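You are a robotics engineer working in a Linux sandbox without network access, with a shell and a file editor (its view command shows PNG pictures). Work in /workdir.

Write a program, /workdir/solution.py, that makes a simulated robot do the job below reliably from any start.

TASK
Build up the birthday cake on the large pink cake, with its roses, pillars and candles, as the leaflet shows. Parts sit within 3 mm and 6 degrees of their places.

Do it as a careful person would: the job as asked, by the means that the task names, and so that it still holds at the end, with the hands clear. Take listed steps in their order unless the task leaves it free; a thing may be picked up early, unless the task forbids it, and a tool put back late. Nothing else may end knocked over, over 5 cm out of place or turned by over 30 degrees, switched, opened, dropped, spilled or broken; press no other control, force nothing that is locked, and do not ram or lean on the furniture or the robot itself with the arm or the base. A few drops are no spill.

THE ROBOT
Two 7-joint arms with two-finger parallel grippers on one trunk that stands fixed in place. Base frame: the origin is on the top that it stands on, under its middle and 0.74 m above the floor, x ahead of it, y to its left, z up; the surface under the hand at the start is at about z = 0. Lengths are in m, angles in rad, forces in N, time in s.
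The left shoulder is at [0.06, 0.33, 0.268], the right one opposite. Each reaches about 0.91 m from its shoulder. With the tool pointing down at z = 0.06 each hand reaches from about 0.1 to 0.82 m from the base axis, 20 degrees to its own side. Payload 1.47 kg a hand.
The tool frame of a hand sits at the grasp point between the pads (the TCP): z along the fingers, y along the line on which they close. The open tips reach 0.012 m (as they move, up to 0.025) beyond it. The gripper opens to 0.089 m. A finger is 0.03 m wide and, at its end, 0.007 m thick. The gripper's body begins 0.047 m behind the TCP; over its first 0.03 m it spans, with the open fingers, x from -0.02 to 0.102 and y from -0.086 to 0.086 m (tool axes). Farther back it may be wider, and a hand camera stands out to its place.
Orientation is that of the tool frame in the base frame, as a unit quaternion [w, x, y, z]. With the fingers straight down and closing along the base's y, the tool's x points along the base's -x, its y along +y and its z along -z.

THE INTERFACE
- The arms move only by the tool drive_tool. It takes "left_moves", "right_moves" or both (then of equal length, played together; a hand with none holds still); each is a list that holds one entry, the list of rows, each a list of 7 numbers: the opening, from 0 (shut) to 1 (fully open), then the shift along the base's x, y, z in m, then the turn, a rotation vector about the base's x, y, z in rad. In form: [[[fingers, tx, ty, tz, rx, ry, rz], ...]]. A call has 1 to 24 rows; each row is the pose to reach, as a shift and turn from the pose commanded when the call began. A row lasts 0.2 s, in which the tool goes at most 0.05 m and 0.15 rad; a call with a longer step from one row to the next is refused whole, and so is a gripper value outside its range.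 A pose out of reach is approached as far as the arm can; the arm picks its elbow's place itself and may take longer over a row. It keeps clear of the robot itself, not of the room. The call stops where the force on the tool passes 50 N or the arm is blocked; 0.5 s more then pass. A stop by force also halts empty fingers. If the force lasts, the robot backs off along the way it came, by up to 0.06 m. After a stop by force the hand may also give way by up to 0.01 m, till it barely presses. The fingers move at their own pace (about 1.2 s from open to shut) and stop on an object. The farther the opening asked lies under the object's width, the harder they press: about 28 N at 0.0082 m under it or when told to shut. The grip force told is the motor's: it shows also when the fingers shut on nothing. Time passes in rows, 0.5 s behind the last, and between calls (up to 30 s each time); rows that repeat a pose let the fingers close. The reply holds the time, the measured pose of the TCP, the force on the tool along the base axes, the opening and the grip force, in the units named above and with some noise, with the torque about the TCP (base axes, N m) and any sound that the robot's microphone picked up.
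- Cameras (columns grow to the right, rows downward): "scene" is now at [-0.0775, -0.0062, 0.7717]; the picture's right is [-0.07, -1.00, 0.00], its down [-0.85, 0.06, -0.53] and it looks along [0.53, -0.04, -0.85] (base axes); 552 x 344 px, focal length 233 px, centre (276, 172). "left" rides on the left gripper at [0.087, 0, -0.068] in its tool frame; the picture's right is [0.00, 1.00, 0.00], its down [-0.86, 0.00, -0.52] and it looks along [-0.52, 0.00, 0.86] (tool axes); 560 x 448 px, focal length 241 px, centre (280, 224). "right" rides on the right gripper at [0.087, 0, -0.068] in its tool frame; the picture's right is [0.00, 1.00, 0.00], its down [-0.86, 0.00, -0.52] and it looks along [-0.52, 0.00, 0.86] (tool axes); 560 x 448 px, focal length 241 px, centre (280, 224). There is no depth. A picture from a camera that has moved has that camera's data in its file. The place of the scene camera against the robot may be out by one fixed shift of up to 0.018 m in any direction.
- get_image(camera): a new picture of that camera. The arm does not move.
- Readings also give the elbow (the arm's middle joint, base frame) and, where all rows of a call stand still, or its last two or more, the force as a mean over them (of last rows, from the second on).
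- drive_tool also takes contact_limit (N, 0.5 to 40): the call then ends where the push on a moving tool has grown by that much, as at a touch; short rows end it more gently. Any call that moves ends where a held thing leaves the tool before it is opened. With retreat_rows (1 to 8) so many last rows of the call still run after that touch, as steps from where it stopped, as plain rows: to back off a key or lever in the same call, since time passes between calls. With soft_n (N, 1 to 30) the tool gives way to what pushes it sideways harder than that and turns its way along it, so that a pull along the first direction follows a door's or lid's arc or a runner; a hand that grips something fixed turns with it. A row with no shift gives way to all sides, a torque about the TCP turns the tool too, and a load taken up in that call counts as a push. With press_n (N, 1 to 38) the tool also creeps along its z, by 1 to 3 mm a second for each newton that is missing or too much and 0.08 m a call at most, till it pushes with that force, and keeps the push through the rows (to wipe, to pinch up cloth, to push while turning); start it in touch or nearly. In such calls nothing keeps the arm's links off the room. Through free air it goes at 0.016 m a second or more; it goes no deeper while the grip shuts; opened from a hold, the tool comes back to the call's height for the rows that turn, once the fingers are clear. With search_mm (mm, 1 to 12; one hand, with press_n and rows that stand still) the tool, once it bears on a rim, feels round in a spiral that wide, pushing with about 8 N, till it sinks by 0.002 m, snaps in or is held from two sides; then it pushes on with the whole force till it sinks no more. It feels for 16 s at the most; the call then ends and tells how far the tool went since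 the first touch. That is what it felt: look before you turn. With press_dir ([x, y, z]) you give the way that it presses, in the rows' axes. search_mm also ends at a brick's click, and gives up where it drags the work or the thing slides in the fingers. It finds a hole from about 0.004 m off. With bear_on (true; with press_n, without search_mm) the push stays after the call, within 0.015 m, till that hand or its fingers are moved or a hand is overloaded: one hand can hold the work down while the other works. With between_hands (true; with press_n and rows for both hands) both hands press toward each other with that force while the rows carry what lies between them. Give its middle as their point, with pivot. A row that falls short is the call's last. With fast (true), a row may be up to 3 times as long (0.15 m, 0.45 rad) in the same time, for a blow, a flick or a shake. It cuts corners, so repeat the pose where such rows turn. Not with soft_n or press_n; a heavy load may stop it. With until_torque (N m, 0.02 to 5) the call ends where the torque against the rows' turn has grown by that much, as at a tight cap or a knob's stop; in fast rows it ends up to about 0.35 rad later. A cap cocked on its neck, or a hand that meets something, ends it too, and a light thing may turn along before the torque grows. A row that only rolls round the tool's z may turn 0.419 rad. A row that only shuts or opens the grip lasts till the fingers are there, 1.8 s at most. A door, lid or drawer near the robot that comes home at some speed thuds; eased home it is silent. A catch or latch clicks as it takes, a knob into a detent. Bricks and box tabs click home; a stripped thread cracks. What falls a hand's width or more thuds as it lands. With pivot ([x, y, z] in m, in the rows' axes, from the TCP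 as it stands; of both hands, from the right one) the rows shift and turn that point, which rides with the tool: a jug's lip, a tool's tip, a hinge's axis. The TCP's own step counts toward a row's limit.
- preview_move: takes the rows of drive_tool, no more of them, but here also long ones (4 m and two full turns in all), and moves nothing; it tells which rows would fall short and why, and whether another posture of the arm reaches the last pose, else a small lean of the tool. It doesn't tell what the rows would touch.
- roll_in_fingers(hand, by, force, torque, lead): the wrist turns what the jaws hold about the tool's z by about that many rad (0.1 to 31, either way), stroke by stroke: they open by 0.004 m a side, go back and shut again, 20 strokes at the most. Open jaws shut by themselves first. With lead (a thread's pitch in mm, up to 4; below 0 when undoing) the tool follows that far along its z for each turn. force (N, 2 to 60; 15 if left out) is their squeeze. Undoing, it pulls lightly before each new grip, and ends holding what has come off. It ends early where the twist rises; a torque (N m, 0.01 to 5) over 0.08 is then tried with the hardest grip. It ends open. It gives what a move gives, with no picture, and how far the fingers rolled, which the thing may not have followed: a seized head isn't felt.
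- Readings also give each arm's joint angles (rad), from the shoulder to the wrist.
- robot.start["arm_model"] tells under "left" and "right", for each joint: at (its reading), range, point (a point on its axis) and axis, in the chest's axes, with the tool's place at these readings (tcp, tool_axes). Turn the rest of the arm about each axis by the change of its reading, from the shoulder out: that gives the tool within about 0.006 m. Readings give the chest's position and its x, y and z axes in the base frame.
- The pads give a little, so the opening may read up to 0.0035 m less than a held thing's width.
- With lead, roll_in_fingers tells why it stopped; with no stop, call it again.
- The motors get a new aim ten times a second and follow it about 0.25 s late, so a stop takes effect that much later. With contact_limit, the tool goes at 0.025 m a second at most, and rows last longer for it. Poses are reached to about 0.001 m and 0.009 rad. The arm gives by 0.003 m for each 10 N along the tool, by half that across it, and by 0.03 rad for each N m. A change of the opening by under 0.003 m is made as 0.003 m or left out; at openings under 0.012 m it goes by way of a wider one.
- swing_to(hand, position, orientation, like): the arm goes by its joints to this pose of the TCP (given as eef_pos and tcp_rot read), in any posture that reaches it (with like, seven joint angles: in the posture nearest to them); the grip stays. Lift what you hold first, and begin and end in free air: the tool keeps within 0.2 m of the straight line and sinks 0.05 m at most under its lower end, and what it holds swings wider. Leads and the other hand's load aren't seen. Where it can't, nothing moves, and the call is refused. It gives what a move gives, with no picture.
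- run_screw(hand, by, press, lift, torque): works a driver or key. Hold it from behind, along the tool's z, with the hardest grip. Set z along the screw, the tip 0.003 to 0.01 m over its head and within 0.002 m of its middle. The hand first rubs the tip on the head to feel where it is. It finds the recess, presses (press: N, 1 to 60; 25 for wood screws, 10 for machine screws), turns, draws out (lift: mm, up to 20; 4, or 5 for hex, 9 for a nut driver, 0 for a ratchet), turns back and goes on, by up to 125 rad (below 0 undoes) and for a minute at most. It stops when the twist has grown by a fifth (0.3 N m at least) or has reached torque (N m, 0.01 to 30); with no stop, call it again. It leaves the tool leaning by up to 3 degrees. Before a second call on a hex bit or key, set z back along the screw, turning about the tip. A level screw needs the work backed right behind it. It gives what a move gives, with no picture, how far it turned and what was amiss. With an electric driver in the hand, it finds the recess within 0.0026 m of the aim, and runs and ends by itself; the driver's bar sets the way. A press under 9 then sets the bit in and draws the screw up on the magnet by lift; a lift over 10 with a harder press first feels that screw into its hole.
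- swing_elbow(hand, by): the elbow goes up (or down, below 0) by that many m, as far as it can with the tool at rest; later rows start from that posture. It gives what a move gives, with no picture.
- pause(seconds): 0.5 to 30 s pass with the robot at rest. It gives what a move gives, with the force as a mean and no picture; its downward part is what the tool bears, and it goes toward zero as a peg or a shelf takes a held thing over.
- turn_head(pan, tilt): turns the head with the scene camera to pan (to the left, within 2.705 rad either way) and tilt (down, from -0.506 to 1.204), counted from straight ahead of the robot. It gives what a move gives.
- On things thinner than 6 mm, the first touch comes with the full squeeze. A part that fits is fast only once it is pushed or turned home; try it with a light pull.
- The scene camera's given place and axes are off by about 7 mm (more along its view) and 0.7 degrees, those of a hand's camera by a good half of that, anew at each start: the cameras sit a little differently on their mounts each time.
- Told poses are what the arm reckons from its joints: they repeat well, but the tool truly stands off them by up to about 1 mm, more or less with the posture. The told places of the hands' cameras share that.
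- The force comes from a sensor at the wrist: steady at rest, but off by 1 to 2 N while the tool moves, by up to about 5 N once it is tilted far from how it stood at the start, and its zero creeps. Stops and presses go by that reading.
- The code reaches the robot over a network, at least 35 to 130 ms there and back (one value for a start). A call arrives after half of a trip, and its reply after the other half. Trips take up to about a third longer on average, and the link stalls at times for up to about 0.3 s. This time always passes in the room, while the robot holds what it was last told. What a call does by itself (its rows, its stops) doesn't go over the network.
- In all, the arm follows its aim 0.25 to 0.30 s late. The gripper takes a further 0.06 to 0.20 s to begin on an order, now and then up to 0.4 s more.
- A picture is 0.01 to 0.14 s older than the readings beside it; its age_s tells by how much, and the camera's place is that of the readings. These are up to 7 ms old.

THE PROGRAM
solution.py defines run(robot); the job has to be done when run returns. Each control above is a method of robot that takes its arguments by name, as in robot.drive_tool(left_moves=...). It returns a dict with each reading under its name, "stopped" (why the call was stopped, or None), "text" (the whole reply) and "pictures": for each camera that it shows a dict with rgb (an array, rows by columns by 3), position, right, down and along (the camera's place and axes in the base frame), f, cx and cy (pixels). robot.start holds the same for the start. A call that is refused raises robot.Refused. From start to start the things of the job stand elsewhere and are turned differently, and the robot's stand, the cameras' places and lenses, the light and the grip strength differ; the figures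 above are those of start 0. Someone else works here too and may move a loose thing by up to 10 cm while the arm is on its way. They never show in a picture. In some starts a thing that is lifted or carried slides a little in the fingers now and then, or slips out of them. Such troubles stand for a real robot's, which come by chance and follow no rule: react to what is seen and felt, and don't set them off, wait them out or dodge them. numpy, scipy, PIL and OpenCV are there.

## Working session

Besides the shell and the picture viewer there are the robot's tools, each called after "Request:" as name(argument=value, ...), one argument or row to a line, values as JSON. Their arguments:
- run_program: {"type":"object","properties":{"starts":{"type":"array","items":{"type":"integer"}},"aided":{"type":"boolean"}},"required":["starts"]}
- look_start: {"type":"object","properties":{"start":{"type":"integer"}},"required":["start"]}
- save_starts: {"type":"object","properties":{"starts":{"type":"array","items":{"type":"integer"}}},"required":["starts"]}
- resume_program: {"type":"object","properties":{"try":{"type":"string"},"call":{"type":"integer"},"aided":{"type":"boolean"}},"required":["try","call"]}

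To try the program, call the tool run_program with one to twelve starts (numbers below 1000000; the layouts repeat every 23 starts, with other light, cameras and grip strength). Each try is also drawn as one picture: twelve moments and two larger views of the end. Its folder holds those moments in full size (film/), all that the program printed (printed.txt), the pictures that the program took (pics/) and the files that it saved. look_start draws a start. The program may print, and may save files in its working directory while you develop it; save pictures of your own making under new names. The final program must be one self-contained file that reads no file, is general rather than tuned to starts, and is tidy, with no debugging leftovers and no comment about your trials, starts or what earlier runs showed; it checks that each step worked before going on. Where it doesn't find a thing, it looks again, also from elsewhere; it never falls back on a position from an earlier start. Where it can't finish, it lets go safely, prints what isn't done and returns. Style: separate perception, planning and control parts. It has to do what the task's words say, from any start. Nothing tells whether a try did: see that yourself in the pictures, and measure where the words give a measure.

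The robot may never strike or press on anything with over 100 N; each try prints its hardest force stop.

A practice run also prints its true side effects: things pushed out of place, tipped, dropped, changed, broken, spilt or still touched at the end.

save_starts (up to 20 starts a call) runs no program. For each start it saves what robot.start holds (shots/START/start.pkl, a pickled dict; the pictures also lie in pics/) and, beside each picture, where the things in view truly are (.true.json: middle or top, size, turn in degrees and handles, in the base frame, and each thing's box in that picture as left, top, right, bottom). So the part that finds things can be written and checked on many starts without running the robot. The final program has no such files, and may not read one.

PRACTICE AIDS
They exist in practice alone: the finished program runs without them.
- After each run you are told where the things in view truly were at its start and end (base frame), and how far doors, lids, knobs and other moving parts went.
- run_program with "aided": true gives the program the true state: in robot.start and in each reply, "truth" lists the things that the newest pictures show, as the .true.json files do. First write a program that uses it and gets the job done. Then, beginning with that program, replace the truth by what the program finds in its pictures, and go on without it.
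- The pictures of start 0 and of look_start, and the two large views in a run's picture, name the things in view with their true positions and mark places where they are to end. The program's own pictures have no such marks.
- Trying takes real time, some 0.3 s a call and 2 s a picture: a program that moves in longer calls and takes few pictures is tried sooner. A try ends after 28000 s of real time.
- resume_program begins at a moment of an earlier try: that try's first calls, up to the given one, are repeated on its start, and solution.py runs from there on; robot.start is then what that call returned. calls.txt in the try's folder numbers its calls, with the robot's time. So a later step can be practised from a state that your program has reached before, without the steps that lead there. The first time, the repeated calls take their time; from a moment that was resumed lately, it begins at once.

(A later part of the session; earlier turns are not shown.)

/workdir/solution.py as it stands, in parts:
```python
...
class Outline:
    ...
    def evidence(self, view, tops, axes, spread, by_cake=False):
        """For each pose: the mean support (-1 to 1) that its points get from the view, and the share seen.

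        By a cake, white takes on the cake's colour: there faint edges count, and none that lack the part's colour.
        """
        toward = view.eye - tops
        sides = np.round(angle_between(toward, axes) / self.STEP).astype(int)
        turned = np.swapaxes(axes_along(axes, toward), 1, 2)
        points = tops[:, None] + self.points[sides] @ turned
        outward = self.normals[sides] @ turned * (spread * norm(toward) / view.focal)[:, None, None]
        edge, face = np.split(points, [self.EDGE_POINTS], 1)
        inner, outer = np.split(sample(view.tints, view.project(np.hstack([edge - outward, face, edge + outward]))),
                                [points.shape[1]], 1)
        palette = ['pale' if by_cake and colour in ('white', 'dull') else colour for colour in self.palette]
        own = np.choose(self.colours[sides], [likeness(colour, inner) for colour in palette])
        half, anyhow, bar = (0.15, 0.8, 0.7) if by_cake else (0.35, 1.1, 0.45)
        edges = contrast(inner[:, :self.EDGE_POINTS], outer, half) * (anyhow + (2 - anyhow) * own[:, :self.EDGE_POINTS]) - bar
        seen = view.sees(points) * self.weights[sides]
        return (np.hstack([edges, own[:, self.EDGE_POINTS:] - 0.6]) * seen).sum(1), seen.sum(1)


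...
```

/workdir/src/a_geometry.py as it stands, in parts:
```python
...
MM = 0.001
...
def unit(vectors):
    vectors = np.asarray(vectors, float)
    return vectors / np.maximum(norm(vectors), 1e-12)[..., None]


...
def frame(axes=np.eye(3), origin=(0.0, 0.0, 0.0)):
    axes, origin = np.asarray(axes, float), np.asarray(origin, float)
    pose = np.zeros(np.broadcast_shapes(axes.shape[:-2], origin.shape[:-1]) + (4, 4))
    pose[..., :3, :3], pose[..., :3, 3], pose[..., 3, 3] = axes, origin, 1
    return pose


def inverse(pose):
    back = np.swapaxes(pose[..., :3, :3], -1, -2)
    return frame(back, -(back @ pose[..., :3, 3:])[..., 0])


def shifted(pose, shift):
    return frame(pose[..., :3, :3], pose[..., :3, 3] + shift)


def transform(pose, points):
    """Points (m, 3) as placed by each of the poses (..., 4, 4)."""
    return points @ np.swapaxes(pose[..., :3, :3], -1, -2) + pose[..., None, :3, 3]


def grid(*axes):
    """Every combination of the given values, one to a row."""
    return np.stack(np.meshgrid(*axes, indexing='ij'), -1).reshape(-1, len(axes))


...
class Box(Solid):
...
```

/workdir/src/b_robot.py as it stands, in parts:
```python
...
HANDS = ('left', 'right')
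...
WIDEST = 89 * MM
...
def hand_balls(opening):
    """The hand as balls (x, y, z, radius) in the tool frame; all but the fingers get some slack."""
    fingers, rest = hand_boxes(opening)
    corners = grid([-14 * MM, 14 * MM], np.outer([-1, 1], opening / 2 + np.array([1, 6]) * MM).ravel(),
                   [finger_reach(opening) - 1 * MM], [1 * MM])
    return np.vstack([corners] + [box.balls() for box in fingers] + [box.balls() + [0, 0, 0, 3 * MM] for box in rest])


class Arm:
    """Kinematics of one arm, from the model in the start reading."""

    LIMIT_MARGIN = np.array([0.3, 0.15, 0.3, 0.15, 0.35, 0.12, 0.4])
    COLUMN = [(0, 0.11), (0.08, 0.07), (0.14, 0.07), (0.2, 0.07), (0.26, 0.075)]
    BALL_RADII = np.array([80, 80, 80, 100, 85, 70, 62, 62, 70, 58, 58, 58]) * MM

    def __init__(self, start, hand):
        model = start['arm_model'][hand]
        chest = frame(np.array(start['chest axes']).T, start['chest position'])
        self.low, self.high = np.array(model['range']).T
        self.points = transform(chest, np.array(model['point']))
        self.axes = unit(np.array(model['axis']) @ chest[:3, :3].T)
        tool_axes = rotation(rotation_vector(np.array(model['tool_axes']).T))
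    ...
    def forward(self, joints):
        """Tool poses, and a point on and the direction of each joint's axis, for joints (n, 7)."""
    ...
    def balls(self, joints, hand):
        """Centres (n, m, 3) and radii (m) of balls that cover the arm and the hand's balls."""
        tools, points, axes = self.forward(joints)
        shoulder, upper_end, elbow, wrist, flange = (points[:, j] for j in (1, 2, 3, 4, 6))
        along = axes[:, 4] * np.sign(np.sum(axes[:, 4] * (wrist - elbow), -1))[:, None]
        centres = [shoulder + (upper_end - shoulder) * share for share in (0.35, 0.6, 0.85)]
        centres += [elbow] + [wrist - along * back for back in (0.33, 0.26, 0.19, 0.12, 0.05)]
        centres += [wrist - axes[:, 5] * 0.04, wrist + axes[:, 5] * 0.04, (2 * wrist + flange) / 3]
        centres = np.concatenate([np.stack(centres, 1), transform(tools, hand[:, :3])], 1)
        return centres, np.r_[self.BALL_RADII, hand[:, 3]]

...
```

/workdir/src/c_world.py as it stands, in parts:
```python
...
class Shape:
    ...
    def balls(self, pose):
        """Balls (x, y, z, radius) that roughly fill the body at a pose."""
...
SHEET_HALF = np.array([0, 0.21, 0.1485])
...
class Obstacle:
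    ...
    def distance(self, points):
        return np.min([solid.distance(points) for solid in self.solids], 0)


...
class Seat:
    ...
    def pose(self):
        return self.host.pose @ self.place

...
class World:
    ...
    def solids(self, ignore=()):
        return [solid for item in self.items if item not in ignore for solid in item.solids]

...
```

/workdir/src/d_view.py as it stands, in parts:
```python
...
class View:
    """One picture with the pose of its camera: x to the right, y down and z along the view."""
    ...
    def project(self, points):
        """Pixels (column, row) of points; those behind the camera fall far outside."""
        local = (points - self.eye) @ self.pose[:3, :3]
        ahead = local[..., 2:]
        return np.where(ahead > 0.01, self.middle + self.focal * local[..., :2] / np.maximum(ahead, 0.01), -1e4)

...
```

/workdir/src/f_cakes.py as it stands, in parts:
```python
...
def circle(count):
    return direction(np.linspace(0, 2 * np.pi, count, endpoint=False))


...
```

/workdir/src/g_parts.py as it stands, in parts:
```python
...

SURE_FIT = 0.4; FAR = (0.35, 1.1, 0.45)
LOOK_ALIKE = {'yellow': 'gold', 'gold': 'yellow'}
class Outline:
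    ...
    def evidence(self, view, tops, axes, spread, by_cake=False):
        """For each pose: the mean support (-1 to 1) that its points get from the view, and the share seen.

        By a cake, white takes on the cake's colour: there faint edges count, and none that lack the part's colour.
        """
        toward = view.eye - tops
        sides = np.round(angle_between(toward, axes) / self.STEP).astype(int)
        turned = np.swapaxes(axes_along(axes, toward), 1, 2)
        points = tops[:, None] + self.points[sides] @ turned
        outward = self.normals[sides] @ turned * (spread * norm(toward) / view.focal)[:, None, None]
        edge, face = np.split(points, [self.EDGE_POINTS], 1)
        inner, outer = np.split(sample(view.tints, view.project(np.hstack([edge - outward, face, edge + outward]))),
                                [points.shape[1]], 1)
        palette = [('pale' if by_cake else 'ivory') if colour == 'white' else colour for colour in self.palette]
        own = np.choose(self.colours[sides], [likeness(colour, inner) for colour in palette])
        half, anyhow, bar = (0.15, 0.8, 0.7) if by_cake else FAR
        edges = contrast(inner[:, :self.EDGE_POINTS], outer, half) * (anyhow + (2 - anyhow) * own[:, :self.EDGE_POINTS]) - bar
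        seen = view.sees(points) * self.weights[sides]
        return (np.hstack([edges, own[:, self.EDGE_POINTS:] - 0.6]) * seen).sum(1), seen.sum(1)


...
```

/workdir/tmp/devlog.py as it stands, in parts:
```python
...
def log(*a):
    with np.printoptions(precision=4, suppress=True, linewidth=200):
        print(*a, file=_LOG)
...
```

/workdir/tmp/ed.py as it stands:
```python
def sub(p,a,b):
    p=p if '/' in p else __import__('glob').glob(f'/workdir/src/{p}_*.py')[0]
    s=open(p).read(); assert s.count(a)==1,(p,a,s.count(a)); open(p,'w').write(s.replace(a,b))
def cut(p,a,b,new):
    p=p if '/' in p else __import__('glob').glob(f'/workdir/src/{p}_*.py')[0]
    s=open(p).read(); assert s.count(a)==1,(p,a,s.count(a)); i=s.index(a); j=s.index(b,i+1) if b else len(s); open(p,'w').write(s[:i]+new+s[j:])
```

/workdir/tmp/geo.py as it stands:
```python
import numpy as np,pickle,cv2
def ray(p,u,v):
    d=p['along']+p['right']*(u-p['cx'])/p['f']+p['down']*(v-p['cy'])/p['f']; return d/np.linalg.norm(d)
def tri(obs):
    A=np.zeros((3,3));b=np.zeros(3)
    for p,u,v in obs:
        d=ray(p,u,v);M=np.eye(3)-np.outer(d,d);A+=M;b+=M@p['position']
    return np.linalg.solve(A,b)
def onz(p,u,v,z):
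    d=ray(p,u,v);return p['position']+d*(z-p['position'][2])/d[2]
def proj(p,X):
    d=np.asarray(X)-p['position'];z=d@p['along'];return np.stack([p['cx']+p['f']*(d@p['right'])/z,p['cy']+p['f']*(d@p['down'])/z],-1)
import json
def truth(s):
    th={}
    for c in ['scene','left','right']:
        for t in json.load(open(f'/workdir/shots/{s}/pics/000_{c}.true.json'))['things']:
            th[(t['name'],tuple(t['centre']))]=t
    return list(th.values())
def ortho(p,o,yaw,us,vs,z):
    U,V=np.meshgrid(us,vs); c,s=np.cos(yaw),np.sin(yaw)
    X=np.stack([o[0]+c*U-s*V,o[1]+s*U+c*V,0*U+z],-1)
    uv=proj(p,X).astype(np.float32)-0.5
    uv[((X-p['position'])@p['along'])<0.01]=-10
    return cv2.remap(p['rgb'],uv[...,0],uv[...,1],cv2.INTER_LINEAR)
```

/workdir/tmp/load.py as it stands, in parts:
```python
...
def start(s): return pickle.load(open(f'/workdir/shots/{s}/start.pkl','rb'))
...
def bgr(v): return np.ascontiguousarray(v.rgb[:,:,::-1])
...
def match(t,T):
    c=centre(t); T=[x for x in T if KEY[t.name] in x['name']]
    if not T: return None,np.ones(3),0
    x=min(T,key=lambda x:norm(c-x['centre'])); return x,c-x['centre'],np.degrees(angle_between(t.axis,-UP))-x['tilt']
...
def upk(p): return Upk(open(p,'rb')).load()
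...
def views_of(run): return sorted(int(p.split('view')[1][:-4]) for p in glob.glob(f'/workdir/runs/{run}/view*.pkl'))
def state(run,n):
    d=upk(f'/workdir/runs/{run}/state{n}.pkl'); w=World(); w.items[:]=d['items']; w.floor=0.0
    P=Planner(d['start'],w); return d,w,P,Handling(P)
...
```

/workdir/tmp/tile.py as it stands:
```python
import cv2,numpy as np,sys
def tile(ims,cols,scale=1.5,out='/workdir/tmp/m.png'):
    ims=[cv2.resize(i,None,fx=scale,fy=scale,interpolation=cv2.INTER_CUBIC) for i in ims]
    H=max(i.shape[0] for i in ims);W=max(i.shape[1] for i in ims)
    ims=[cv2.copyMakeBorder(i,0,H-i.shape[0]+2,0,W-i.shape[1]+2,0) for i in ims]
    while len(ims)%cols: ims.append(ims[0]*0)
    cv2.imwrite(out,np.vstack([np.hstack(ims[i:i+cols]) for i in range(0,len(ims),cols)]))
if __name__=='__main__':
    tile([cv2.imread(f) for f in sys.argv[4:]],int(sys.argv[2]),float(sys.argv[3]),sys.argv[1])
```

```bash
cd /workdir; awk '/^   #/{n=substr($1,2)+0} n>=305 && n<=314' runs/014_start6/log.txt | grep -v get_image | cut -c1-230; cat > tmp/t30.py <<'E'
exec(open('/workdir/tmp/load.py').read())
import re
run=sys.argv[1]; sn=int(sys.argv[2]); a,b=int(sys.argv[3]),int(sys.argv[4])
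d,w,P,H=state(run,sn)
lf=[i for i in w.items if i.name=='leaflet'][0]
print('leaflet',lf.solids[0].centre,lf.solids[0].axes[:,0])
last={}
for l in open(f'/workdir/runs/{run}/log.txt'):
    m=re.match(r'   #(\d+) (swing_to|drive_tool).*? (left|right) .*q=(\[.*?\])',l)
    if not m: continue
    n,h,q=int(m.group(1)),m.group(3),np.array(eval(m.group(4)))
    if a<=n<=b and h in last:
        J=np.linspace(last[h],q,15); c,r=P.arms[h].balls(J,hand_balls(WIDEST))
        g=np.stack([s.distance(c)-r for s in lf.solids]); k=np.unravel_index(g.argmin(),g.shape)
        if g.min()<0.04: print(n,m.group(2),h,'gap',round(g.min()*1000),'solid,step,ball',[int(x) for x in k],c[k[1],k[2]],q)
    last[h]=q
E
ls runs/014_start6/state*; OMP_NUM_THREADS=1 python3 tmp/t30.py 014_start6 $(ls runs/014_start6/state* | sed 's/.*state//;s/.pkl//' | sort -n | head -1) 1 560
```

```text
   #305 swing_to rt=1133 cpu=0.3 t=471.2  right err=[-0.5 -0.6 -0.2] dq=0.01 p=[0.5419, -0.3172, 0.1273] F=[-0.1, 0.6, -0.1] w=0.0296 q=[-0.14, 0.55, -0.01, 1.6, 0.35, 1.52, 0.63]
   #306 pause rt=1135 cpu=0.0 t=472.3 seconds=0.5
   #308 swing_to rt=1141 cpu=0.2 t=475.5  right err=[-0.3  0.4  0.2] dq=0.03 p=[0.555, -0.3446, 0.093] F=[0.1, 0.7, 0.5] w=0.0296 q=[0.06, 0.4, 0.03, 1.91, -0.33, 1.06, -1.23]
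   #309 pause rt=1144 cpu=0.0 t=476.5 seconds=0.5
* found pillar [0.33]
*   -> at [ 0.536 -0.338  0.011] err [0.8 0.4 0.4] tilt 90/91 [307, 310]
* plan pillar r b-50 t40 w38 c1.7 > r b-50 t50 w32 c1.9
   #311 drive_tool rt=1148 cpu=0.8 t=478.6  right n=1 d=[0. 0. 0.] p=[0.5551, -0.3446, 0.093] F=[-0.01, 0.59, 0.32] w=0.0376 q=[0.06, 0.4, 0.03, 1.91, -0.34, 1.06, -1.23]
   #312 swing_to rt=1152 cpu=0.0 t=480.8  right err=[ 1.2 -0.2  2.6] dq=0.02 p=[0.6077, -0.3139, 0.0776] F=[0.4, 0.6, 0.5] w=0.0376 q=[0.11, 1.18, -0.02, 0.67, -0.14, 1.97, -0.24] {'the right upper arm leant on something, up to 45
   #313 pause rt=1155 cpu=0.0 t=481.9 seconds=0.5 {'the right upper arm leant on something, up to 42 N': '', 'hardest press of base, trunk or arm so far': '45 N'}
!! TROUBLE Lost a pillar is missing
runs/014_start6/state121.pkl
runs/014_start6/state159.pkl
runs/014_start6/state194.pkl
runs/014_start6/state230.pkl
runs/014_start6/state268.pkl
runs/014_start6/state304.pkl
runs/014_start6/state323.pkl
runs/014_start6/state359.pkl
runs/014_start6/state398.pkl
runs/014_start6/state417.pkl
runs/014_start6/state453.pkl
runs/014_start6/state492.pkl
runs/014_start6/state51.pkl
runs/014_start6/state522.pkl
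runs/014_start6/state562.pkl
runs/014_start6/state84.pkl
leaflet [ 0.2174 -0.0218  0.1312] [ 0.8868 -0.1013  0.4509]
43 swing_to right gap 20 solid,step,ball [0, 14, 0] [ 0.105  -0.2836  0.3476] [ 0.8   0.68 -0.05  0.86  0.02  1.51  1.74]
46 swing_to right gap 20 solid,step,ball [0, 0, 0] [ 0.105  -0.2836  0.3476] [0.8  0.6  0.02 1.   0.06 1.5  0.16]
49 swing_to right gap 18 solid,step,ball [0, 14, 0] [ 0.1046 -0.2822  0.347 ] [ 0.82  0.69  0.02  0.84 -0.08  1.52 -1.4 ]
52 swing_to right gap 17 solid,step,ball [0, 4, 0] [ 0.1165 -0.2884  0.3427] [ 0.17  0.91 -0.    1.04 -0.44  1.66 -1.33]
55 swing_to right gap 29 solid,step,ball [0, 0, 0] [ 0.1399 -0.3162  0.3308] [-0.38  0.73  0.02  1.54  0.51  1.44 -1.16]
69 swing_to right gap 18 solid,step,ball [0, 14, 0] [ 0.125  -0.2953  0.3394] [0.49 0.8  0.01 1.48 1.73 1.11 0.87]
70 drive_tool right gap 14 solid,step,ball [0, 14, 0] [ 0.129  -0.294   0.3348] [0.48 0.86 0.02 1.46 1.74 1.11 0.82]
76 drive_tool right gap 14 solid,step,ball [0, 0, 0] [ 0.129  -0.294   0.3348] [0.48 0.78 0.02 1.49 1.71 1.1  0.88]
77 swing_to right gap 20 solid,step,ball [0, 0, 0] [ 0.124  -0.2966  0.3408] [0.47 0.55 0.02 1.4  0.94 1.01 1.42]
78 swing_to right gap 12 solid,step,ball [0, 14, 0] [ 0.1162 -0.2835  0.3401] [ 0.69  0.79 -0.02  1.31 -0.14  1.01  1.7 ]
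80 drive_tool right gap 8 solid,step,ball [0, 14, 0] [ 0.1184 -0.2817  0.3371] [ 0.69  0.83 -0.02  1.34 -0.14  0.95  1.7 ]
81 drive_tool right gap 6 solid,step,ball [0, 14, 0] [ 0.1195 -0.2809  0.3356] [ 0.69  0.85 -0.02  1.34 -0.14  0.92  1.7 ]
82 drive_tool right gap 5 solid,step,ball [0, 14, 0] [ 0.12   -0.2804  0.3348] [ 0.69  0.86 -0.02  1.34 -0.14  0.92  1.71]
83 drive_tool right gap 5 solid,step,ball [0, 0, 0] [ 0.12   -0.2804  0.3348] [ 0.69  0.83 -0.02  1.33 -0.14  0.95  1.71]
84 drive_tool right gap 8 solid,step,ball [0, 0, 0] [ 0.1184 -0.2817  0.3371] [ 0.69  0.79 -0.02  1.31 -0.13  1.01  1.69]
85 swing_to right gap 12 solid,step,ball [0, 0, 0] [ 0.1162 -0.2835  0.3401] [0.53 0.76 0.01 1.35 0.38 1.03 1.31]
88 swing_to right gap 20 solid,step,ball [0, 0, 0] [ 0.121  -0.2942  0.3422] [ 0.7   0.65  0.02  1.56 -0.51  0.9  -0.69]
92 swing_to right gap 24 solid,step,ball [0, 0, 0] [ 0.1075 -0.2899  0.3495] [ 0.4  -0.05  0.    1.54  0.    1.65 -1.  ]
108 swing_to right gap 32 solid,step,ball [0, 14, 0] [ 0.0995 -0.2924  0.3548] [ 0.76  0.56 -0.02  2.1   0.01 -0.51 -1.39]
126 swing_to right gap 32 solid,step,ball [0, 0, 0] [ 0.0995 -0.2924  0.3548] [ 0.76  0.02 -0.02  2.65 -0.   -0.51 -1.38]
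127 swing_to right gap 37 solid,step,ball [1, 0, 10] [ 0.2421 -0.1096  0.2899] [-0.11 -0.08 -0.09  2.07 -0.01  1.15 -0.99]
128 swing_to left gap 30 solid,step,ball [0, 14, 0] [0.1192 0.2728 0.3292] [ 0.77  0.93 -0.03  1.02 -0.39  1.33 -0.27]
132 swing_to left gap 30 solid,step,ball [0, 0, 0] [0.1192 0.2728 0.3292] [ 0.49 -0.04 -0.09  1.54 -0.01  1.65  0.  ]
133 swing_to right gap 30 solid,step,ball [0, 14, 0] [ 0.1179 -0.3034  0.3483] [ 0.43  0.67  0.02  1.42 -0.01  1.04 -0.71]
136 drive_tool right gap 27 solid,step,ball [0, 14, 0] [ 0.1215 -0.3017  0.345 ] [ 0.43  0.72  0.02  1.45 -0.02  0.98 -0.71]
137 drive_tool right gap 24 solid,step,ball [0, 14, 0] [ 0.1236 -0.3008  0.3429] [ 0.43  0.75  0.02  1.46 -0.02  0.93 -0.71]
138 drive_tool right gap 24 solid,step,ball [0, 0, 0] [ 0.1236 -0.3008  0.3429] [ 0.43  0.75  0.02  1.46 -0.02  0.93 -0.71]
139 drive_tool right gap 24 solid,step,ball [0, 0, 0] [ 0.1236 -0.3008  0.3429] [ 0.43  0.73  0.02  1.45 -0.02  0.96 -0.71]
140 drive_tool right gap 26 solid,step,ball [0, 0, 0] [ 0.1222 -0.3014  0.3443] [ 0.43  0.68  0.02  1.44 -0.03  1.02 -0.7 ]
142 drive_tool right gap 9 solid,step,ball [0, 14, 0] [ 0.1203 -0.2841  0.3371] [ 0.65  0.83  0.16  1.05 -0.12  1.27 -0.82]
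147 swing_to left gap 31 solid,step,ball [0, 14, 9] [0.2601 0.1584 0.2942] [ 0.71 -0.02  0.01  2.59 -1.64  0.96  0.7 ]
150 drive_tool right gap 8 solid,step,ball [0, 14, 0] [ 0.1208 -0.2837  0.3364] [ 0.65  0.84  0.16  1.07 -0.12  1.24 -0.82]
151 drive_tool right gap 7 solid,step,ball [0, 14, 0] [ 0.1214 -0.2833  0.3356] [ 0.65  0.85  0.15  1.06 -0.12  1.25 -0.82]
152 drive_tool right gap 7 solid,step,ball [0, 0, 0] [ 0.1214 -0.2833  0.3356] [ 0.65  0.85  0.15  1.08 -0.13  1.22 -0.82]
153 drive_tool right gap 6 solid,step,ball [0, 14, 0] [ 0.1219 -0.2829  0.3348] [ 0.65  0.86  0.15  1.09 -0.13  1.21 -0.82]
154 drive_tool right gap 6 solid,step,ball [0, 0, 0] [ 0.1219 -0.2829  0.3348] [ 0.65  0.84  0.15  1.11 -0.13  1.2  -0.82]
155 drive_tool right gap 8 solid,step,ball [0, 0, 0] [ 0.1208 -0.2837  0.3364] [ 0.65  0.83  0.16  1.09 -0.13  1.23 -0.82]
156 drive_tool right gap 9 solid,step,ball [0, 14, 0] [ 0.1198 -0.2835  0.3371] [ 0.66  0.83  0.16  0.94 -0.12  1.38 -0.83]
160 swing_to right gap 9 solid,step,ball [0, 0, 0] [ 0.1198 -0.2835  0.3371] [ 0.18  0.52  0.03  1.76 -0.29  1.52 -1.81]
176 swing_to left gap 31 solid,step,ball [0, 0, 9] [0.2601 0.1584 0.2942] [-0.01 -0.42  0.01  2.39  0.    1.18  1.  ]
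177 swing_to right gap 31 solid,step,ball [0, 14, 0] [ 0.0984 -0.2912  0.3548] [ 0.79  0.56  0.04  1.4  -0.02  1.18  1.3 ]
178 drive_tool right gap 29 solid,step,ball [0, 14, 0] [ 0.0996 -0.29    0.3537] [ 0.79  0.58  0.04  1.46 -0.02  1.1   1.31]
185 drive_tool right gap 28 solid,step,ball [0, 14, 0] [ 0.1002 -0.2894  0.3531] [ 0.79  0.59  0.04  1.49 -0.03  1.05  1.32]
186 drive_tool right gap 28 solid,step,ball [0, 0, 0] [ 0.1002 -0.2894  0.3531] [ 0.78  0.59  0.04  1.5  -0.02  1.04  1.31]
187 drive_tool right gap 27 solid,step,ball [0, 14, 0] [ 0.1008 -0.2888  0.3525] [ 0.79  0.6   0.04  1.51 -0.03  1.02  1.32]
188 drive_tool right gap 26 solid,step,ball [0, 14, 0] [ 0.1014 -0.2882  0.352 ] [ 0.79  0.61  0.04  1.51 -0.03  1.02  1.32]
189 drive_tool right gap 26 solid,step,ball [0, 0, 0] [ 0.1014 -0.2882  0.352 ] [ 0.79  0.61  0.04  1.51 -0.03  1.02  1.32]
190 drive_tool right gap 26 solid,step,ball [0, 0, 0] [ 0.1014 -0.2882  0.352 ] [ 0.79  0.59  0.04  1.5  -0.03  1.05  1.32]
191 drive_tool right gap 28 solid,step,ball [0, 0, 0] [ 0.1002 -0.2894  0.3531] [ 0.79  0.55  0.04  1.41 -0.03  1.17  1.32]
195 swing_to right gap 28 solid,step,ball [0, 11, 0] [ 0.1158 -0.2995  0.3484] [0.42 0.7  0.03 1.41 0.35 1.06 1.23]
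198 swing_to right gap 21 solid,step,ball [0, 14, 0] [ 0.1116 -0.2899  0.347 ] [ 0.66  0.69  0.04  1.44 -0.49  1.15 -0.19]
202 swing_to right gap 21 solid,step,ball [0, 0, 0] [ 0.1116 -0.2899  0.347 ] [ 0.42 -0.04 -0.02  1.54 -0.    1.65  0.  ]
218 swing_to right gap 20 solid,step,ball [0, 14, 0] [ 0.1276 -0.2989  0.3386] [ 0.43  0.81  0.04  1.53 -1.49 -0.55 -0.37]
231 swing_to right gap 20 solid,step,ball [0, 0, 0] [ 0.1276 -0.2989  0.3386] [ 0.19  0.37  0.04  1.78 -0.78  0.31 -0.16]
251 swing_to right gap 22 solid,step,ball [0, 14, 0] [ 0.0967 -0.2808  0.3502] [ 0.93  0.64 -0.    1.25  0.    1.24  1.4 ]
252 drive_tool right gap 19 solid,step,ball [0, 14, 0] [ 0.0981 -0.2789  0.3483] [ 0.93  0.67 -0.    1.3   0.    1.18  1.4 ]
259 drive_tool right gap 17 solid,step,ball [0, 14, 0] [ 0.0991 -0.2776  0.347 ] [0.93 0.69 0.   1.32 0.01 1.14 1.4 ]
260 drive_tool right gap 17 solid,step,ball [0, 0, 0] [ 0.0991 -0.2776  0.347 ] [0.93 0.69 0.   1.32 0.01 1.14 1.4 ]
261 drive_tool right gap 16 solid,step,ball [0, 14, 0] [ 0.0995 -0.2769  0.3463] [0.93 0.7  0.   1.33 0.01 1.12 1.4 ]
262 drive_tool right gap 16 solid,step,ball [0, 0, 0] [ 0.0995 -0.2769  0.3463] [0.93 0.7  0.   1.34 0.01 1.11 1.4 ]
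263 drive_tool right gap 16 solid,step,ball [0, 0, 0] [ 0.0995 -0.2769  0.3463] [0.93 0.7  0.   1.34 0.01 1.11 1.4 ]
264 drive_tool right gap 16 solid,step,ball [0, 0, 0] [ 0.0995 -0.2769  0.3463] [0.93 0.69 0.   1.32 0.01 1.14 1.4 ]
265 drive_tool right gap 17 solid,step,ball [0, 0, 0] [ 0.0991 -0.2776  0.347 ] [0.92 0.65 0.   1.24 0.01 1.25 1.4 ]
269 swing_to right gap 21 solid,step,ball [0, 0, 0] [ 0.0976 -0.2805  0.3495] [ 0.6   0.63  0.    1.57 -0.04  1.66  1.46]
272 swing_to right gap 28 solid,step,ball [0, 0, 0] [ 0.1099 -0.2958  0.3508] [0.17 0.15 0.01 2.24 0.5  0.96 1.87]
279 swing_to left gap 27 solid,step,ball [0, 14, 1] [0.1684 0.2351 0.3687] [0.72 0.96 0.01 0.98 0.46 1.47 1.  ]
282 drive_tool left gap 26 solid,step,ball [0, 14, 1] [0.1655 0.2319 0.3687] [0.75 0.96 0.02 1.06 0.47 1.38 0.99]
283 drive_tool left gap 26 solid,step,ball [0, 14, 1] [0.1646 0.2308 0.3687] [0.76 0.96 0.02 1.12 0.47 1.32 0.98]
284 drive_tool left gap 26 solid,step,ball [0, 0, 1] [0.1646 0.2308 0.3687] [0.76 0.96 0.02 1.12 0.47 1.32 0.98]
285 drive_tool left gap 26 solid,step,ball [0, 0, 1] [0.1646 0.2308 0.3687] [0.76 0.93 0.02 1.12 0.47 1.34 0.99]
286 drive_tool left gap 30 solid,step,ball [0, 0, 0] [0.1198 0.2734 0.3292] [0.75 0.9  0.03 1.09 0.46 1.4  1.01]
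288 swing_to left gap 33 solid,step,ball [0, 0, 0] [0.1189 0.2753 0.3317] [ 0.4  -0.02  0.03  2.23 -0.57  1.13 -1.05]
292 swing_to right gap 33 solid,step,ball [0, 14, 0] [ 0.1132 -0.3029  0.3514] [0.47 0.62 0.03 1.47 1.02 1.18 0.  ]
305 swing_to right gap 33 solid,step,ball [0, 0, 0] [ 0.1132 -0.3029  0.3514] [-0.14  0.55 -0.01  1.6   0.35  1.52  0.63]
312 swing_to right gap 23 solid,step,ball [0, 14, 0] [ 0.1543 -0.3195  0.307 ] [ 0.11  1.18 -0.02  0.67 -0.14  1.97 -0.24]
315 swing_to right gap 23 solid,step,ball [0, 0, 0] [ 0.1543 -0.3195  0.307 ] [-0.38  0.2  -0.01  1.86  0.5   1.3  -1.49]
350 drive_tool right gap 40 solid,step,ball [0, 14, 0] [ 0.0969 -0.3001  0.3589] [ 0.68  0.48  0.04  1.81  1.35  0.47 -1.8 ]
351 drive_tool right gap 40 solid,step,ball [0, 0, 0] [ 0.0969 -0.3001  0.3589] [ 0.67  0.48  0.04  1.81  1.37  0.48 -1.82]
352 drive_tool right gap 39 solid,step,ball [0, 14, 0] [ 0.0989 -0.2998  0.3579] [ 0.66  0.5   0.05  1.8   1.38  0.47 -1.83]
353 drive_tool right gap 36 solid,step,ball [0, 14, 0] [ 0.1013 -0.2985  0.3564] [ 0.65  0.53  0.06  1.8   1.42  0.46 -1.88]
354 drive_tool right gap 36 solid,step,ball [0, 0, 0] [ 0.1013 -0.2985  0.3564] [ 0.65  0.53  0.06  1.8   1.42  0.46 -1.88]
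355 drive_tool right gap 36 solid,step,ball [0, 0, 0] [ 0.1013 -0.2985  0.3564] [ 0.66  0.5   0.05  1.8   1.38  0.47 -1.84]
356 drive_tool right gap 39 solid,step,ball [0, 0, 0] [ 0.0989 -0.2998  0.3579] [ 0.68  0.41  0.03  1.81  1.25  0.5  -1.68]
370 swing_to left gap 10 solid,step,ball [0, 14, 1] [0.1664 0.2206 0.3554] [ 0.8   1.05 -0.01  0.79  0.04  1.47  0.15]
373 drive_tool left gap 10 solid,step,ball [0, 0, 1] [0.1664 0.2206 0.3554] [ 0.8   1.03 -0.01  0.92  0.04  1.36  0.15]
374 drive_tool left gap 13 solid,step,ball [0, 14, 1] [0.1641 0.2209 0.3584] [ 0.81  1.03 -0.01  0.99  0.03  1.29  0.15]
375 drive_tool left gap 13 solid,step,ball [0, 0, 1] [0.1641 0.2209 0.3584] [ 0.81  1.03 -0.01  0.99  0.03  1.29  0.15]
376 drive_tool left gap 13 solid,step,ball [0, 0, 1] [0.1641 0.2209 0.3584] [ 0.81  1.01 -0.01  0.98  0.03  1.32  0.15]
377 drive_tool left gap 16 solid,step,ball [0, 0, 1] [0.1628 0.2222 0.3614] [ 0.8   0.98 -0.    0.94  0.03  1.39  0.15]
379 swing_to left gap 22 solid,step,ball [0, 0, 1] [0.1619 0.2253 0.3658] [ 0.17  0.8   0.03  0.94  0.41  1.86 -0.95]
384 swing_to right gap 31 solid,step,ball [0, 14, 0] [ 0.1098 -0.2987  0.352 ] [ 0.56  0.61  0.03  1.58  1.08  1.08 -0.04]
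399 swing_to right gap 31 solid,step,ball [0, 0, 0] [ 0.1098 -0.2987  0.352 ] [0.66 0.39 0.   1.92 0.33 1.43 1.27]
406 swing_to right gap 31 solid,step,ball [0, 14, 19] [ 0.2814 -0.1389  0.0583] [ 0.35 -0.14 -0.02  2.79  1.23  0.72  0.76]
409 swing_to right gap 31 solid,step,ball [0, 0, 19] [ 0.2814 -0.1389  0.0583] [ 0.08 -0.7  -0.    2.74  0.45  1.03 -0.43]
435 swing_to right gap 16 solid,step,ball [0, 14, 0] [ 0.0963 -0.2747  0.3463] [ 0.99  0.7  -0.41  2.16 -0.48 -1.22  0.39]
436 drive_tool right gap 8 solid,step,ball [0, 14, 0] [ 0.1002 -0.27    0.3408] [ 0.98  0.78 -0.38  2.13 -0.45 -1.26  0.36]
443 drive_tool right gap 4 solid,step,ball [0, 14, 0] [ 0.1024 -0.2681  0.3379] [ 0.97  0.82 -0.37  2.12 -0.44 -1.29  0.35]
444 drive_tool right gap 3 solid,step,ball [0, 14, 0] [ 0.1028 -0.2675  0.3371] [ 0.97  0.83 -0.37  2.12 -0.43 -1.29  0.34]
445 drive_tool right gap 1 solid,step,ball [0, 14, 0] [ 0.1036 -0.2663  0.3356] [ 0.97  0.85 -0.37  2.11 -0.42 -1.3   0.33]
446 drive_tool right gap -4 solid,step,ball [0, 14, 0] [ 0.1061 -0.2641  0.3316] [ 0.96  0.9  -0.35  2.09 -0.41 -1.32  0.32]
447 drive_tool right gap -4 solid,step,ball [0, 0, 0] [ 0.1061 -0.2641  0.3316] [ 0.96  0.9  -0.35  2.09 -0.41 -1.32  0.32]
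448 drive_tool right gap -4 solid,step,ball [0, 0, 0] [ 0.1061 -0.2641  0.3316] [ 0.96  0.9  -0.35  2.09 -0.41 -1.32  0.32]
449 drive_tool right gap -4 solid,step,ball [0, 0, 0] [ 0.1061 -0.2641  0.3316] [ 0.98  0.86 -0.38  2.11 -0.42 -1.3   0.34]
450 drive_tool right gap 0 solid,step,ball [0, 0, 0] [ 0.1033 -0.2654  0.3348] [ 0.98  0.7  -0.39  2.16 -0.48 -1.21  0.38]
454 swing_to right gap 16 solid,step,ball [0, 0, 0] [ 0.0968 -0.275   0.3463] [ 0.56  0.31 -0.18  2.11 -0.33 -0.02  0.26]
460 swing_to right gap 17 solid,step,ball [0, 14, 207] [ 0.2438 -0.1614  0.1362] [ 0.08 -0.11  0.04  2.9  -1.28 -0.46 -1.77]
463 drive_tool right gap 17 solid,step,ball [0, 0, 207] [ 0.2438 -0.1614  0.1362] [ 0.08 -0.11  0.03  2.9  -1.28 -0.46 -1.77]
464 swing_to right gap 19 solid,step,ball [0, 0, 207] [ 0.2455 -0.1631  0.1364] [-0.11  0.5  -0.    2.52 -1.87 -0.9   0.15]
467 drive_tool right gap 11 solid,step,ball [0, 14, 13] [ 0.2771 -0.1093  0.0292] [-0.09  0.58  0.05  2.52 -1.76 -0.86  0.07]
468 drive_tool right gap 1 solid,step,ball [0, 14, 13] [ 0.2756 -0.0918  0.015 ] [-0.08  0.63  0.09  2.53 -1.66 -0.83 -0.02]
469 drive_tool right gap 1 solid,step,ball [0, 14, 13] [ 0.2757 -0.0907  0.015 ] [-0.07  0.62  0.09  2.53 -1.66 -0.82 -0.01]
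470 drive_tool right gap 1 solid,step,ball [0, 0, 13] [ 0.2757 -0.0907  0.015 ] [-0.07  0.57  0.08  2.54 -1.7  -0.83  0.06]
471 drive_tool right gap 7 solid,step,ball [0, 0, 13] [ 0.2748 -0.0944  0.0282] [-0.06  0.47  0.08  2.54 -1.77 -0.86  0.18]
474 swing_to right gap 21 solid,step,ball [0, 0, 13] [ 0.2759 -0.093   0.0584] [ 0.12  0.36  0.09  2.18 -0.93 -0.47  0.49]
476 swing_to right gap 39 solid,step,ball [0, 14, 0] [ 0.094  -0.2969  0.3589] [0.77 0.48 0.01 1.68 0.86 0.67 1.69]
477 drive_tool right gap 34 solid,step,ball [0, 14, 0] [ 0.0986 -0.294   0.3559] [0.75 0.54 0.05 1.7  0.93 0.61 1.6 ]
483 drive_tool right gap 32 solid,step,ball [0, 14, 0] [ 0.1003 -0.2932  0.3548] [0.74 0.56 0.06 1.7  0.95 0.59 1.57]
484 drive_tool right gap 31 solid,step,ball [0, 14, 0] [ 0.1013 -0.293   0.3542] [0.73 0.57 0.07 1.7  0.97 0.58 1.55]
485 drive_tool right gap 30 solid,step,ball [0, 14, 0] [ 0.1019 -0.2924  0.3537] [0.73 0.58 0.08 1.7  0.98 0.57 1.53]
486 drive_tool right gap 29 solid,step,ball [0, 14, 0] [ 0.1026 -0.2919  0.3531] [0.73 0.59 0.08 1.7  0.99 0.56 1.52]
487 drive_tool right gap 29 solid,step,ball [0, 0, 0] [ 0.1026 -0.2919  0.3531] [0.73 0.59 0.08 1.7  0.98 0.57 1.52]
488 drive_tool right gap 29 solid,step,ball [0, 0, 0] [ 0.1026 -0.2919  0.3531] [0.73 0.56 0.07 1.7  0.96 0.59 1.56]
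489 drive_tool right gap 32 solid,step,ball [0, 0, 0] [ 0.1006 -0.2936  0.3548] [0.75 0.48 0.03 1.68 0.87 0.67 1.68]
493 swing_to right gap 39 solid,step,ball [0, 0, 0] [ 0.0947 -0.2976  0.3589] [ 0.44 -0.08 -0.04  2.07  0.    1.15  1.  ]
533 drive_tool left gap 37 solid,step,ball [0, 14, 13] [0.3234 0.1633 0.0582] [ 0.61 -0.08  0.02  2.66  0.03  0.54  0.84]
534 drive_tool left gap 31 solid,step,ball [0, 14, 13] [0.3258 0.1623 0.0388] [ 0.61 -0.01  0.02  2.66  0.02  0.47  0.85]
535 drive_tool left gap 30 solid,step,ball [0, 14, 13] [0.3254 0.1621 0.0388] [ 0.61 -0.01  0.02  2.66  0.02  0.47  0.86]
536 drive_tool left gap 30 solid,step,ball [0, 0, 13] [0.3254 0.1621 0.0388] [ 0.61 -0.06  0.02  2.65  0.02  0.52  0.86]
```

```bash
cd /workdir; cat > tmp/t30.py <<'E'
exec(open('/workdir/tmp/load.py').read())
import re
im=np.full((420,1300,3),255,np.uint8)
for run in sorted(p.split('/')[-1] for p in glob.glob('/workdir/runs/014_start*')):
    sn=min(int(p.split('state')[1][:-4]) for p in glob.glob(f'/workdir/runs/{run}/state*.pkl'))
    d,w,P,H=state(run,sn)
    lf=[i for i in w.items if i.name=='leaflet'][0]; sheet=lf.solids[0].pose@frame(origin=(3*MM,0,0))
    true=None
    for n in views_of(run):
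        for t in upk(f'/workdir/runs/{run}/view{n}.pkl').truth or []:
            if 'leaflet' in t['name']: true=np.array(t['centre']); break
        if true is not None: break
    print(run,'est',sheet[:3,3],'true',true,'normal',sheet[:3,0])
    if true is None: continue
    sheet=shifted(sheet,(true-sheet[:3,3])*[1,1,0])
    last={}; rows=[]
    for l in open(f'/workdir/runs/{run}/log.txt'):
        if l.startswith('* MOVED cake leaflet'):
            rows.sort(key=lambda r:r[0]); print('  moved; closest:',*[f'#{r[1]}{r[2][0]} {np.round(r[3]*1000)}' for r in rows[:3]]); 
            a,b=[np.array(x.split(),float) for x in re.findall(r'\[(.*?)\]',l)]; sheet=shifted(sheet,b-a); rows=[]
        m=re.match(r'   #(\d+) (swing_to|drive_tool).*? (left|right) .*q=(\[.*?\])',l)
        if not m: continue
        n,h,q=int(m.group(1)),m.group(3),np.array(eval(m.group(4)))
        if h in last:
            edge=transform(sheet,grid([0],np.linspace(-.21,.21,43),[.1485]))
            J=np.linspace(last[h],q,8); _,p,ax=P.arms[h].forward(J); u=unit(p[:,2]-p[:,1]); F=frame(np.stack([u,ax[:,1],np.cross(u,ax[:,1])],-1),p[:,1])
            L=transform(inverse(F),edge).reshape(-1,3); L=L[(L[:,0]>-.05)&(L[:,0]<.3)]
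            if len(L):
                r=np.hypot(L[:,1],L[:,2]); k=r.argmin(); rows.append((r[k],n,h,L[k]))
                if r[k]<.13:
                    for x in L[r<.13]: cv2.circle(im,(int(200+400*min(int(max(x[0],0)/.07),2)+x[1]*1400),int(210-x[2]*1400)),1,(255,0,0) if h=='left' else (0,0,255),-1)
        last[h]=q
for k in range(3): cv2.circle(im,(200+400*k,210),112,(0,160,0),1)
cv2.imwrite('/workdir/tmp/m.png',im)
E
OMP_NUM_THREADS=1 python3 tmp/t30.py
```

```text
014_start0 est [ 0.4458 -0.4499  0.1325] true [ 0.431 -0.47   0.133] normal [0.5179 0.727  0.4509]
014_start1 est [ 0.373  -0.4165  0.1325] true [ 0.36  -0.443  0.133] normal [0.3923 0.8017 0.4509]
014_start19 est [ 0.2007 -0.0336  0.1325] true [ 0.177 -0.007  0.133] normal [ 0.8915 -0.044   0.4509]
  moved; closest: #49r [ 66.  57. -87.] #52r [ 66.  57. -87.] #55r [ 51.  59. -95.]
  moved; closest: #278l [107. -59. -80.] #279l [107. -59. -80.] #280l [107. -59. -80.]
  moved; closest: #425l [125.   8. -70.] #426l [125.   8. -70.] #427l [125.   8. -70.]
014_start3 est [ 0.4787 -0.4974  0.1325] true None normal [0.6497 0.612  0.4509]
014_start4 est [ 0.2133 -0.0573  0.1325] true [ 0.187 -0.058  0.133] normal [0.8922 0.0255 0.4509]
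014_start5 est [ 0.4883 -0.4849  0.1325] true None normal [0.5748 0.6829 0.4509]
014_start6 est [ 0.22   -0.0221  0.1325] true [ 0.203 -0.012  0.133] normal [ 0.8868 -0.1013  0.4509]
  moved; closest: #82r [ 85.  57. -77.] #83r [ 85.  57. -77.] #283l [129. -22. -94.]
014_start7 est [ 0.4166 -0.5927  0.0941] true [ 0.42  -0.602  0.076] normal [-0.3351  0.5375  0.7738]
```

View /workdir/tmp/m.png

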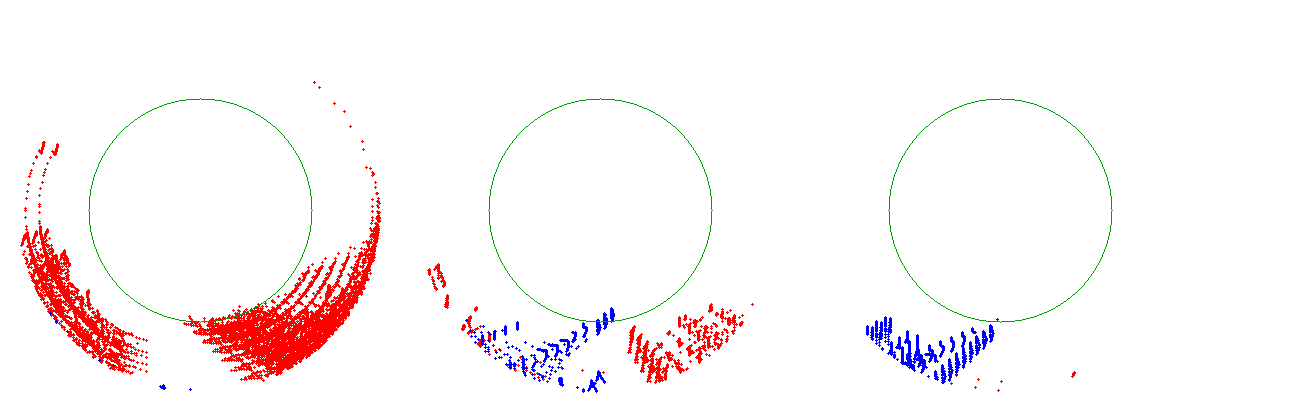

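```bash
cd /workdir; ls runs/014_start6/film | head -20; cat > tmp/t31.py <<'E'
exec(open('/workdir/tmp/load.py').read())
ims=[]
for s in (6,19):
    S=start(s); v=View(S['pictures']['scene']); k=2; im=cv2.resize(bgr(v),None,fx=k,fy=k,interpolation=cv2.INTER_CUBIC)
    for h in HANDS:
        A=Arm(S,h); c,r=A.balls(np.array([S[h+'_joint angles']]),np.zeros((0,4)))
        for p,rr in list(zip(c[0],r))[:4]+[(b[:3],b[3]) for b in A.column[:2]]:
            cv2.circle(im,tuple((v.project(p)*k).astype(int)),int(rr*v.focal*k/((p-v.eye)@v.pose[:3,2])),(0,255,0),1)
        print(s,h,S[h+'_joint angles'],A.forward(np.array([S[h+'_joint angles']]))[2][0,1])
    ims.append(im[250:])
cv2.imwrite('/workdir/tmp/m.png',np.vstack([i[:,:1100] for i in ims]))
E
OMP_NUM_THREADS=1 python3 tmp/t31.py
```

```text
00_0s.png
01_22s.png
02_59s.png
03_115s.png
04_147s.png
05_208s.png
06_258s.png
07_360s.png
08_449s.png
09_557s.png
10_769s.png
11_830s.png
6 left [-1.131, -0.3, 0.744, 2.089, 0.209, 1.283, 2.672] [-0.9047  0.426   0.    ]
6 right [0.576, 0.195, 0.162, 1.581, -0.031, 1.368, -2.402] [-0.5444  0.8388  0.    ]
19 left [0.97, -0.841, -0.555, 2.267, -0.403, 1.628, -2.588] [0.825  0.5651 0.    ]
19 right [0.648, -0.129, 0.072, 2.023, 0.01, 1.248, -2.426] [-0.6034  0.7975  0.    ]
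```

View /workdir/tmp/m.png

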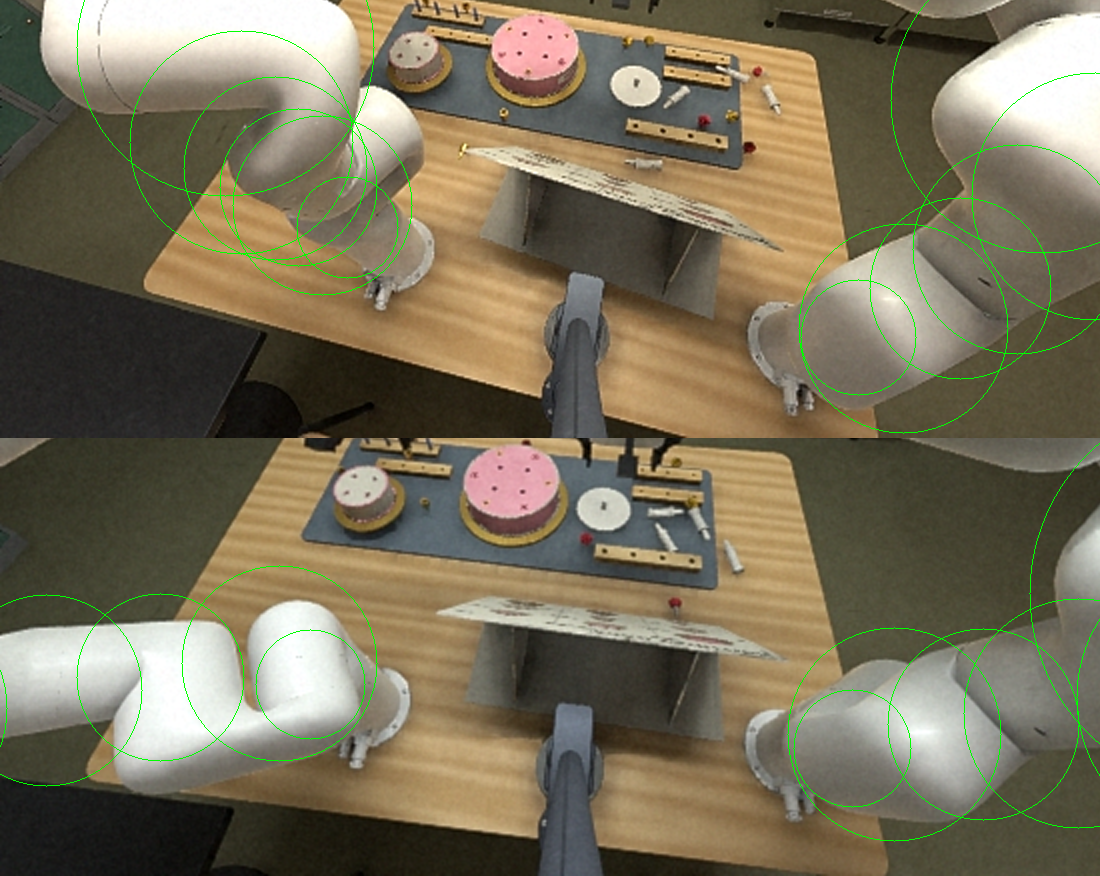

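```bash
cd /workdir; cat > tmp/e.py <<'E'
exec(open('/workdir/tmp/ed.py').read())
sub('b',"BALL_RADII = np.array([80, 80, 80, 100,","BALL_RADII = np.array([56, 56, 56, 68, 68, 75, 100,")
sub('b',"""        centres = [shoulder + (upper_end - shoulder) * share for share in (0.35, 0.6, 0.85)]
""","""        inward = -np.sign(self.shoulder[1]) * self.signs[1] * axes[:, 1]
        centres = [shoulder + (upper_end - shoulder) * share + inward * 55 * MM for share in (0, 0.2, 0.4)]
        centres += [shoulder + (upper_end - shoulder) * share for share in (0.35, 0.6, 0.85)]
""")
sub('g',"SURE_FIT = 0.4; FAR = (0.35, 1.1, 0.45)","SURE_FIT = 0.4")
sub('g',"else FAR","else (0.35, 1.1, 0.45)")
E
python3 tmp/e.py; cat > tmp/t30.py <<'E'
exec(open('/workdir/tmp/load.py').read())
import re
for run in ('014_start4','014_start6','014_start19'):
    sn=min(int(p.split('state')[1][:-4]) for p in glob.glob(f'/workdir/runs/{run}/state*.pkl'))
    d,w,P,H=state(run,sn)
    lf=[i for i in w.items if i.name=='leaflet'][0]; sheet=lf.solids[0].pose@frame(origin=(3*MM,0,0))
    true=[np.array(t['centre']) for n in views_of(run)[:25] for t in upk(f'/workdir/runs/{run}/view{n}.pkl').truth or [] if 'leaflet' in t['name']][0]
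    sheet=shifted(sheet,(true-sheet[:3,3]+0.024*unit(sheet[:3,0]*[1,1,0]))*[1,1,0]); print(run)
    last={}; rows=[]
    def show(tag):
        rows.sort(key=lambda r:r[0]); print('  ',tag,*[f'#{r[1]}{r[2][0]} ball{r[3]} {r[0]*1000:.0f};' for r in rows[:5]]); rows.clear()
    for l in open(f'/workdir/runs/{run}/log.txt'):
        if l.startswith('* MOVED cake leaflet'):
            show('moved'); a,b=[np.array(x.split(),float) for x in re.findall(r'\[(.*?)\]',l)]; sheet=shifted(sheet,b-a)
        m=re.match(r'   #(\d+) (swing_to|drive_tool).*? (left|right) .*q=(\[.*?\])',l)
        if not m: continue
        n,h,q=int(m.group(1)),m.group(3),np.array(eval(m.group(4)))
        if h in last:
            c,r=P.arms[h].balls(np.linspace(last[h],q,10),np.zeros((0,4))); g=(Box(sheet,SHEET_HALF+[.001,0,0]).distance(c)-r).min(0); rows.append((g.min(),n,h,g.argmin()))
        last[h]=q
    show('end')
E
OMP_NUM_THREADS=1 python3 tmp/t30.py
```

```text
014_start4
   end #558r ball0 14; #572r ball0 14; #13r ball0 16; #19r ball0 16; #763r ball0 16;
014_start6
   moved #312r ball1 10; #315r ball1 10; #52r ball1 20; #55r ball1 20; #147l ball12 26;
   end #446r ball3 23; #447r ball3 23; #448r ball3 23; #449r ball3 23; #370l ball4 25;
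014_start19
   moved #74r ball0 22; #77r ball0 22; #30r ball0 27; #49r ball0 27; #65r ball0 27;
   moved #108l ball12 17; #143l ball12 17; #151r ball1 20; #152r ball1 20; #150r ball1 21;
   moved #425l ball6 2; #426l ball6 2; #427l ball6 2; #428l ball6 7; #424l ball6 11;
   end #661r ball0 27; #579r ball0 27; #670r ball0 27; #655r ball0 29; #600r ball0 30;
```

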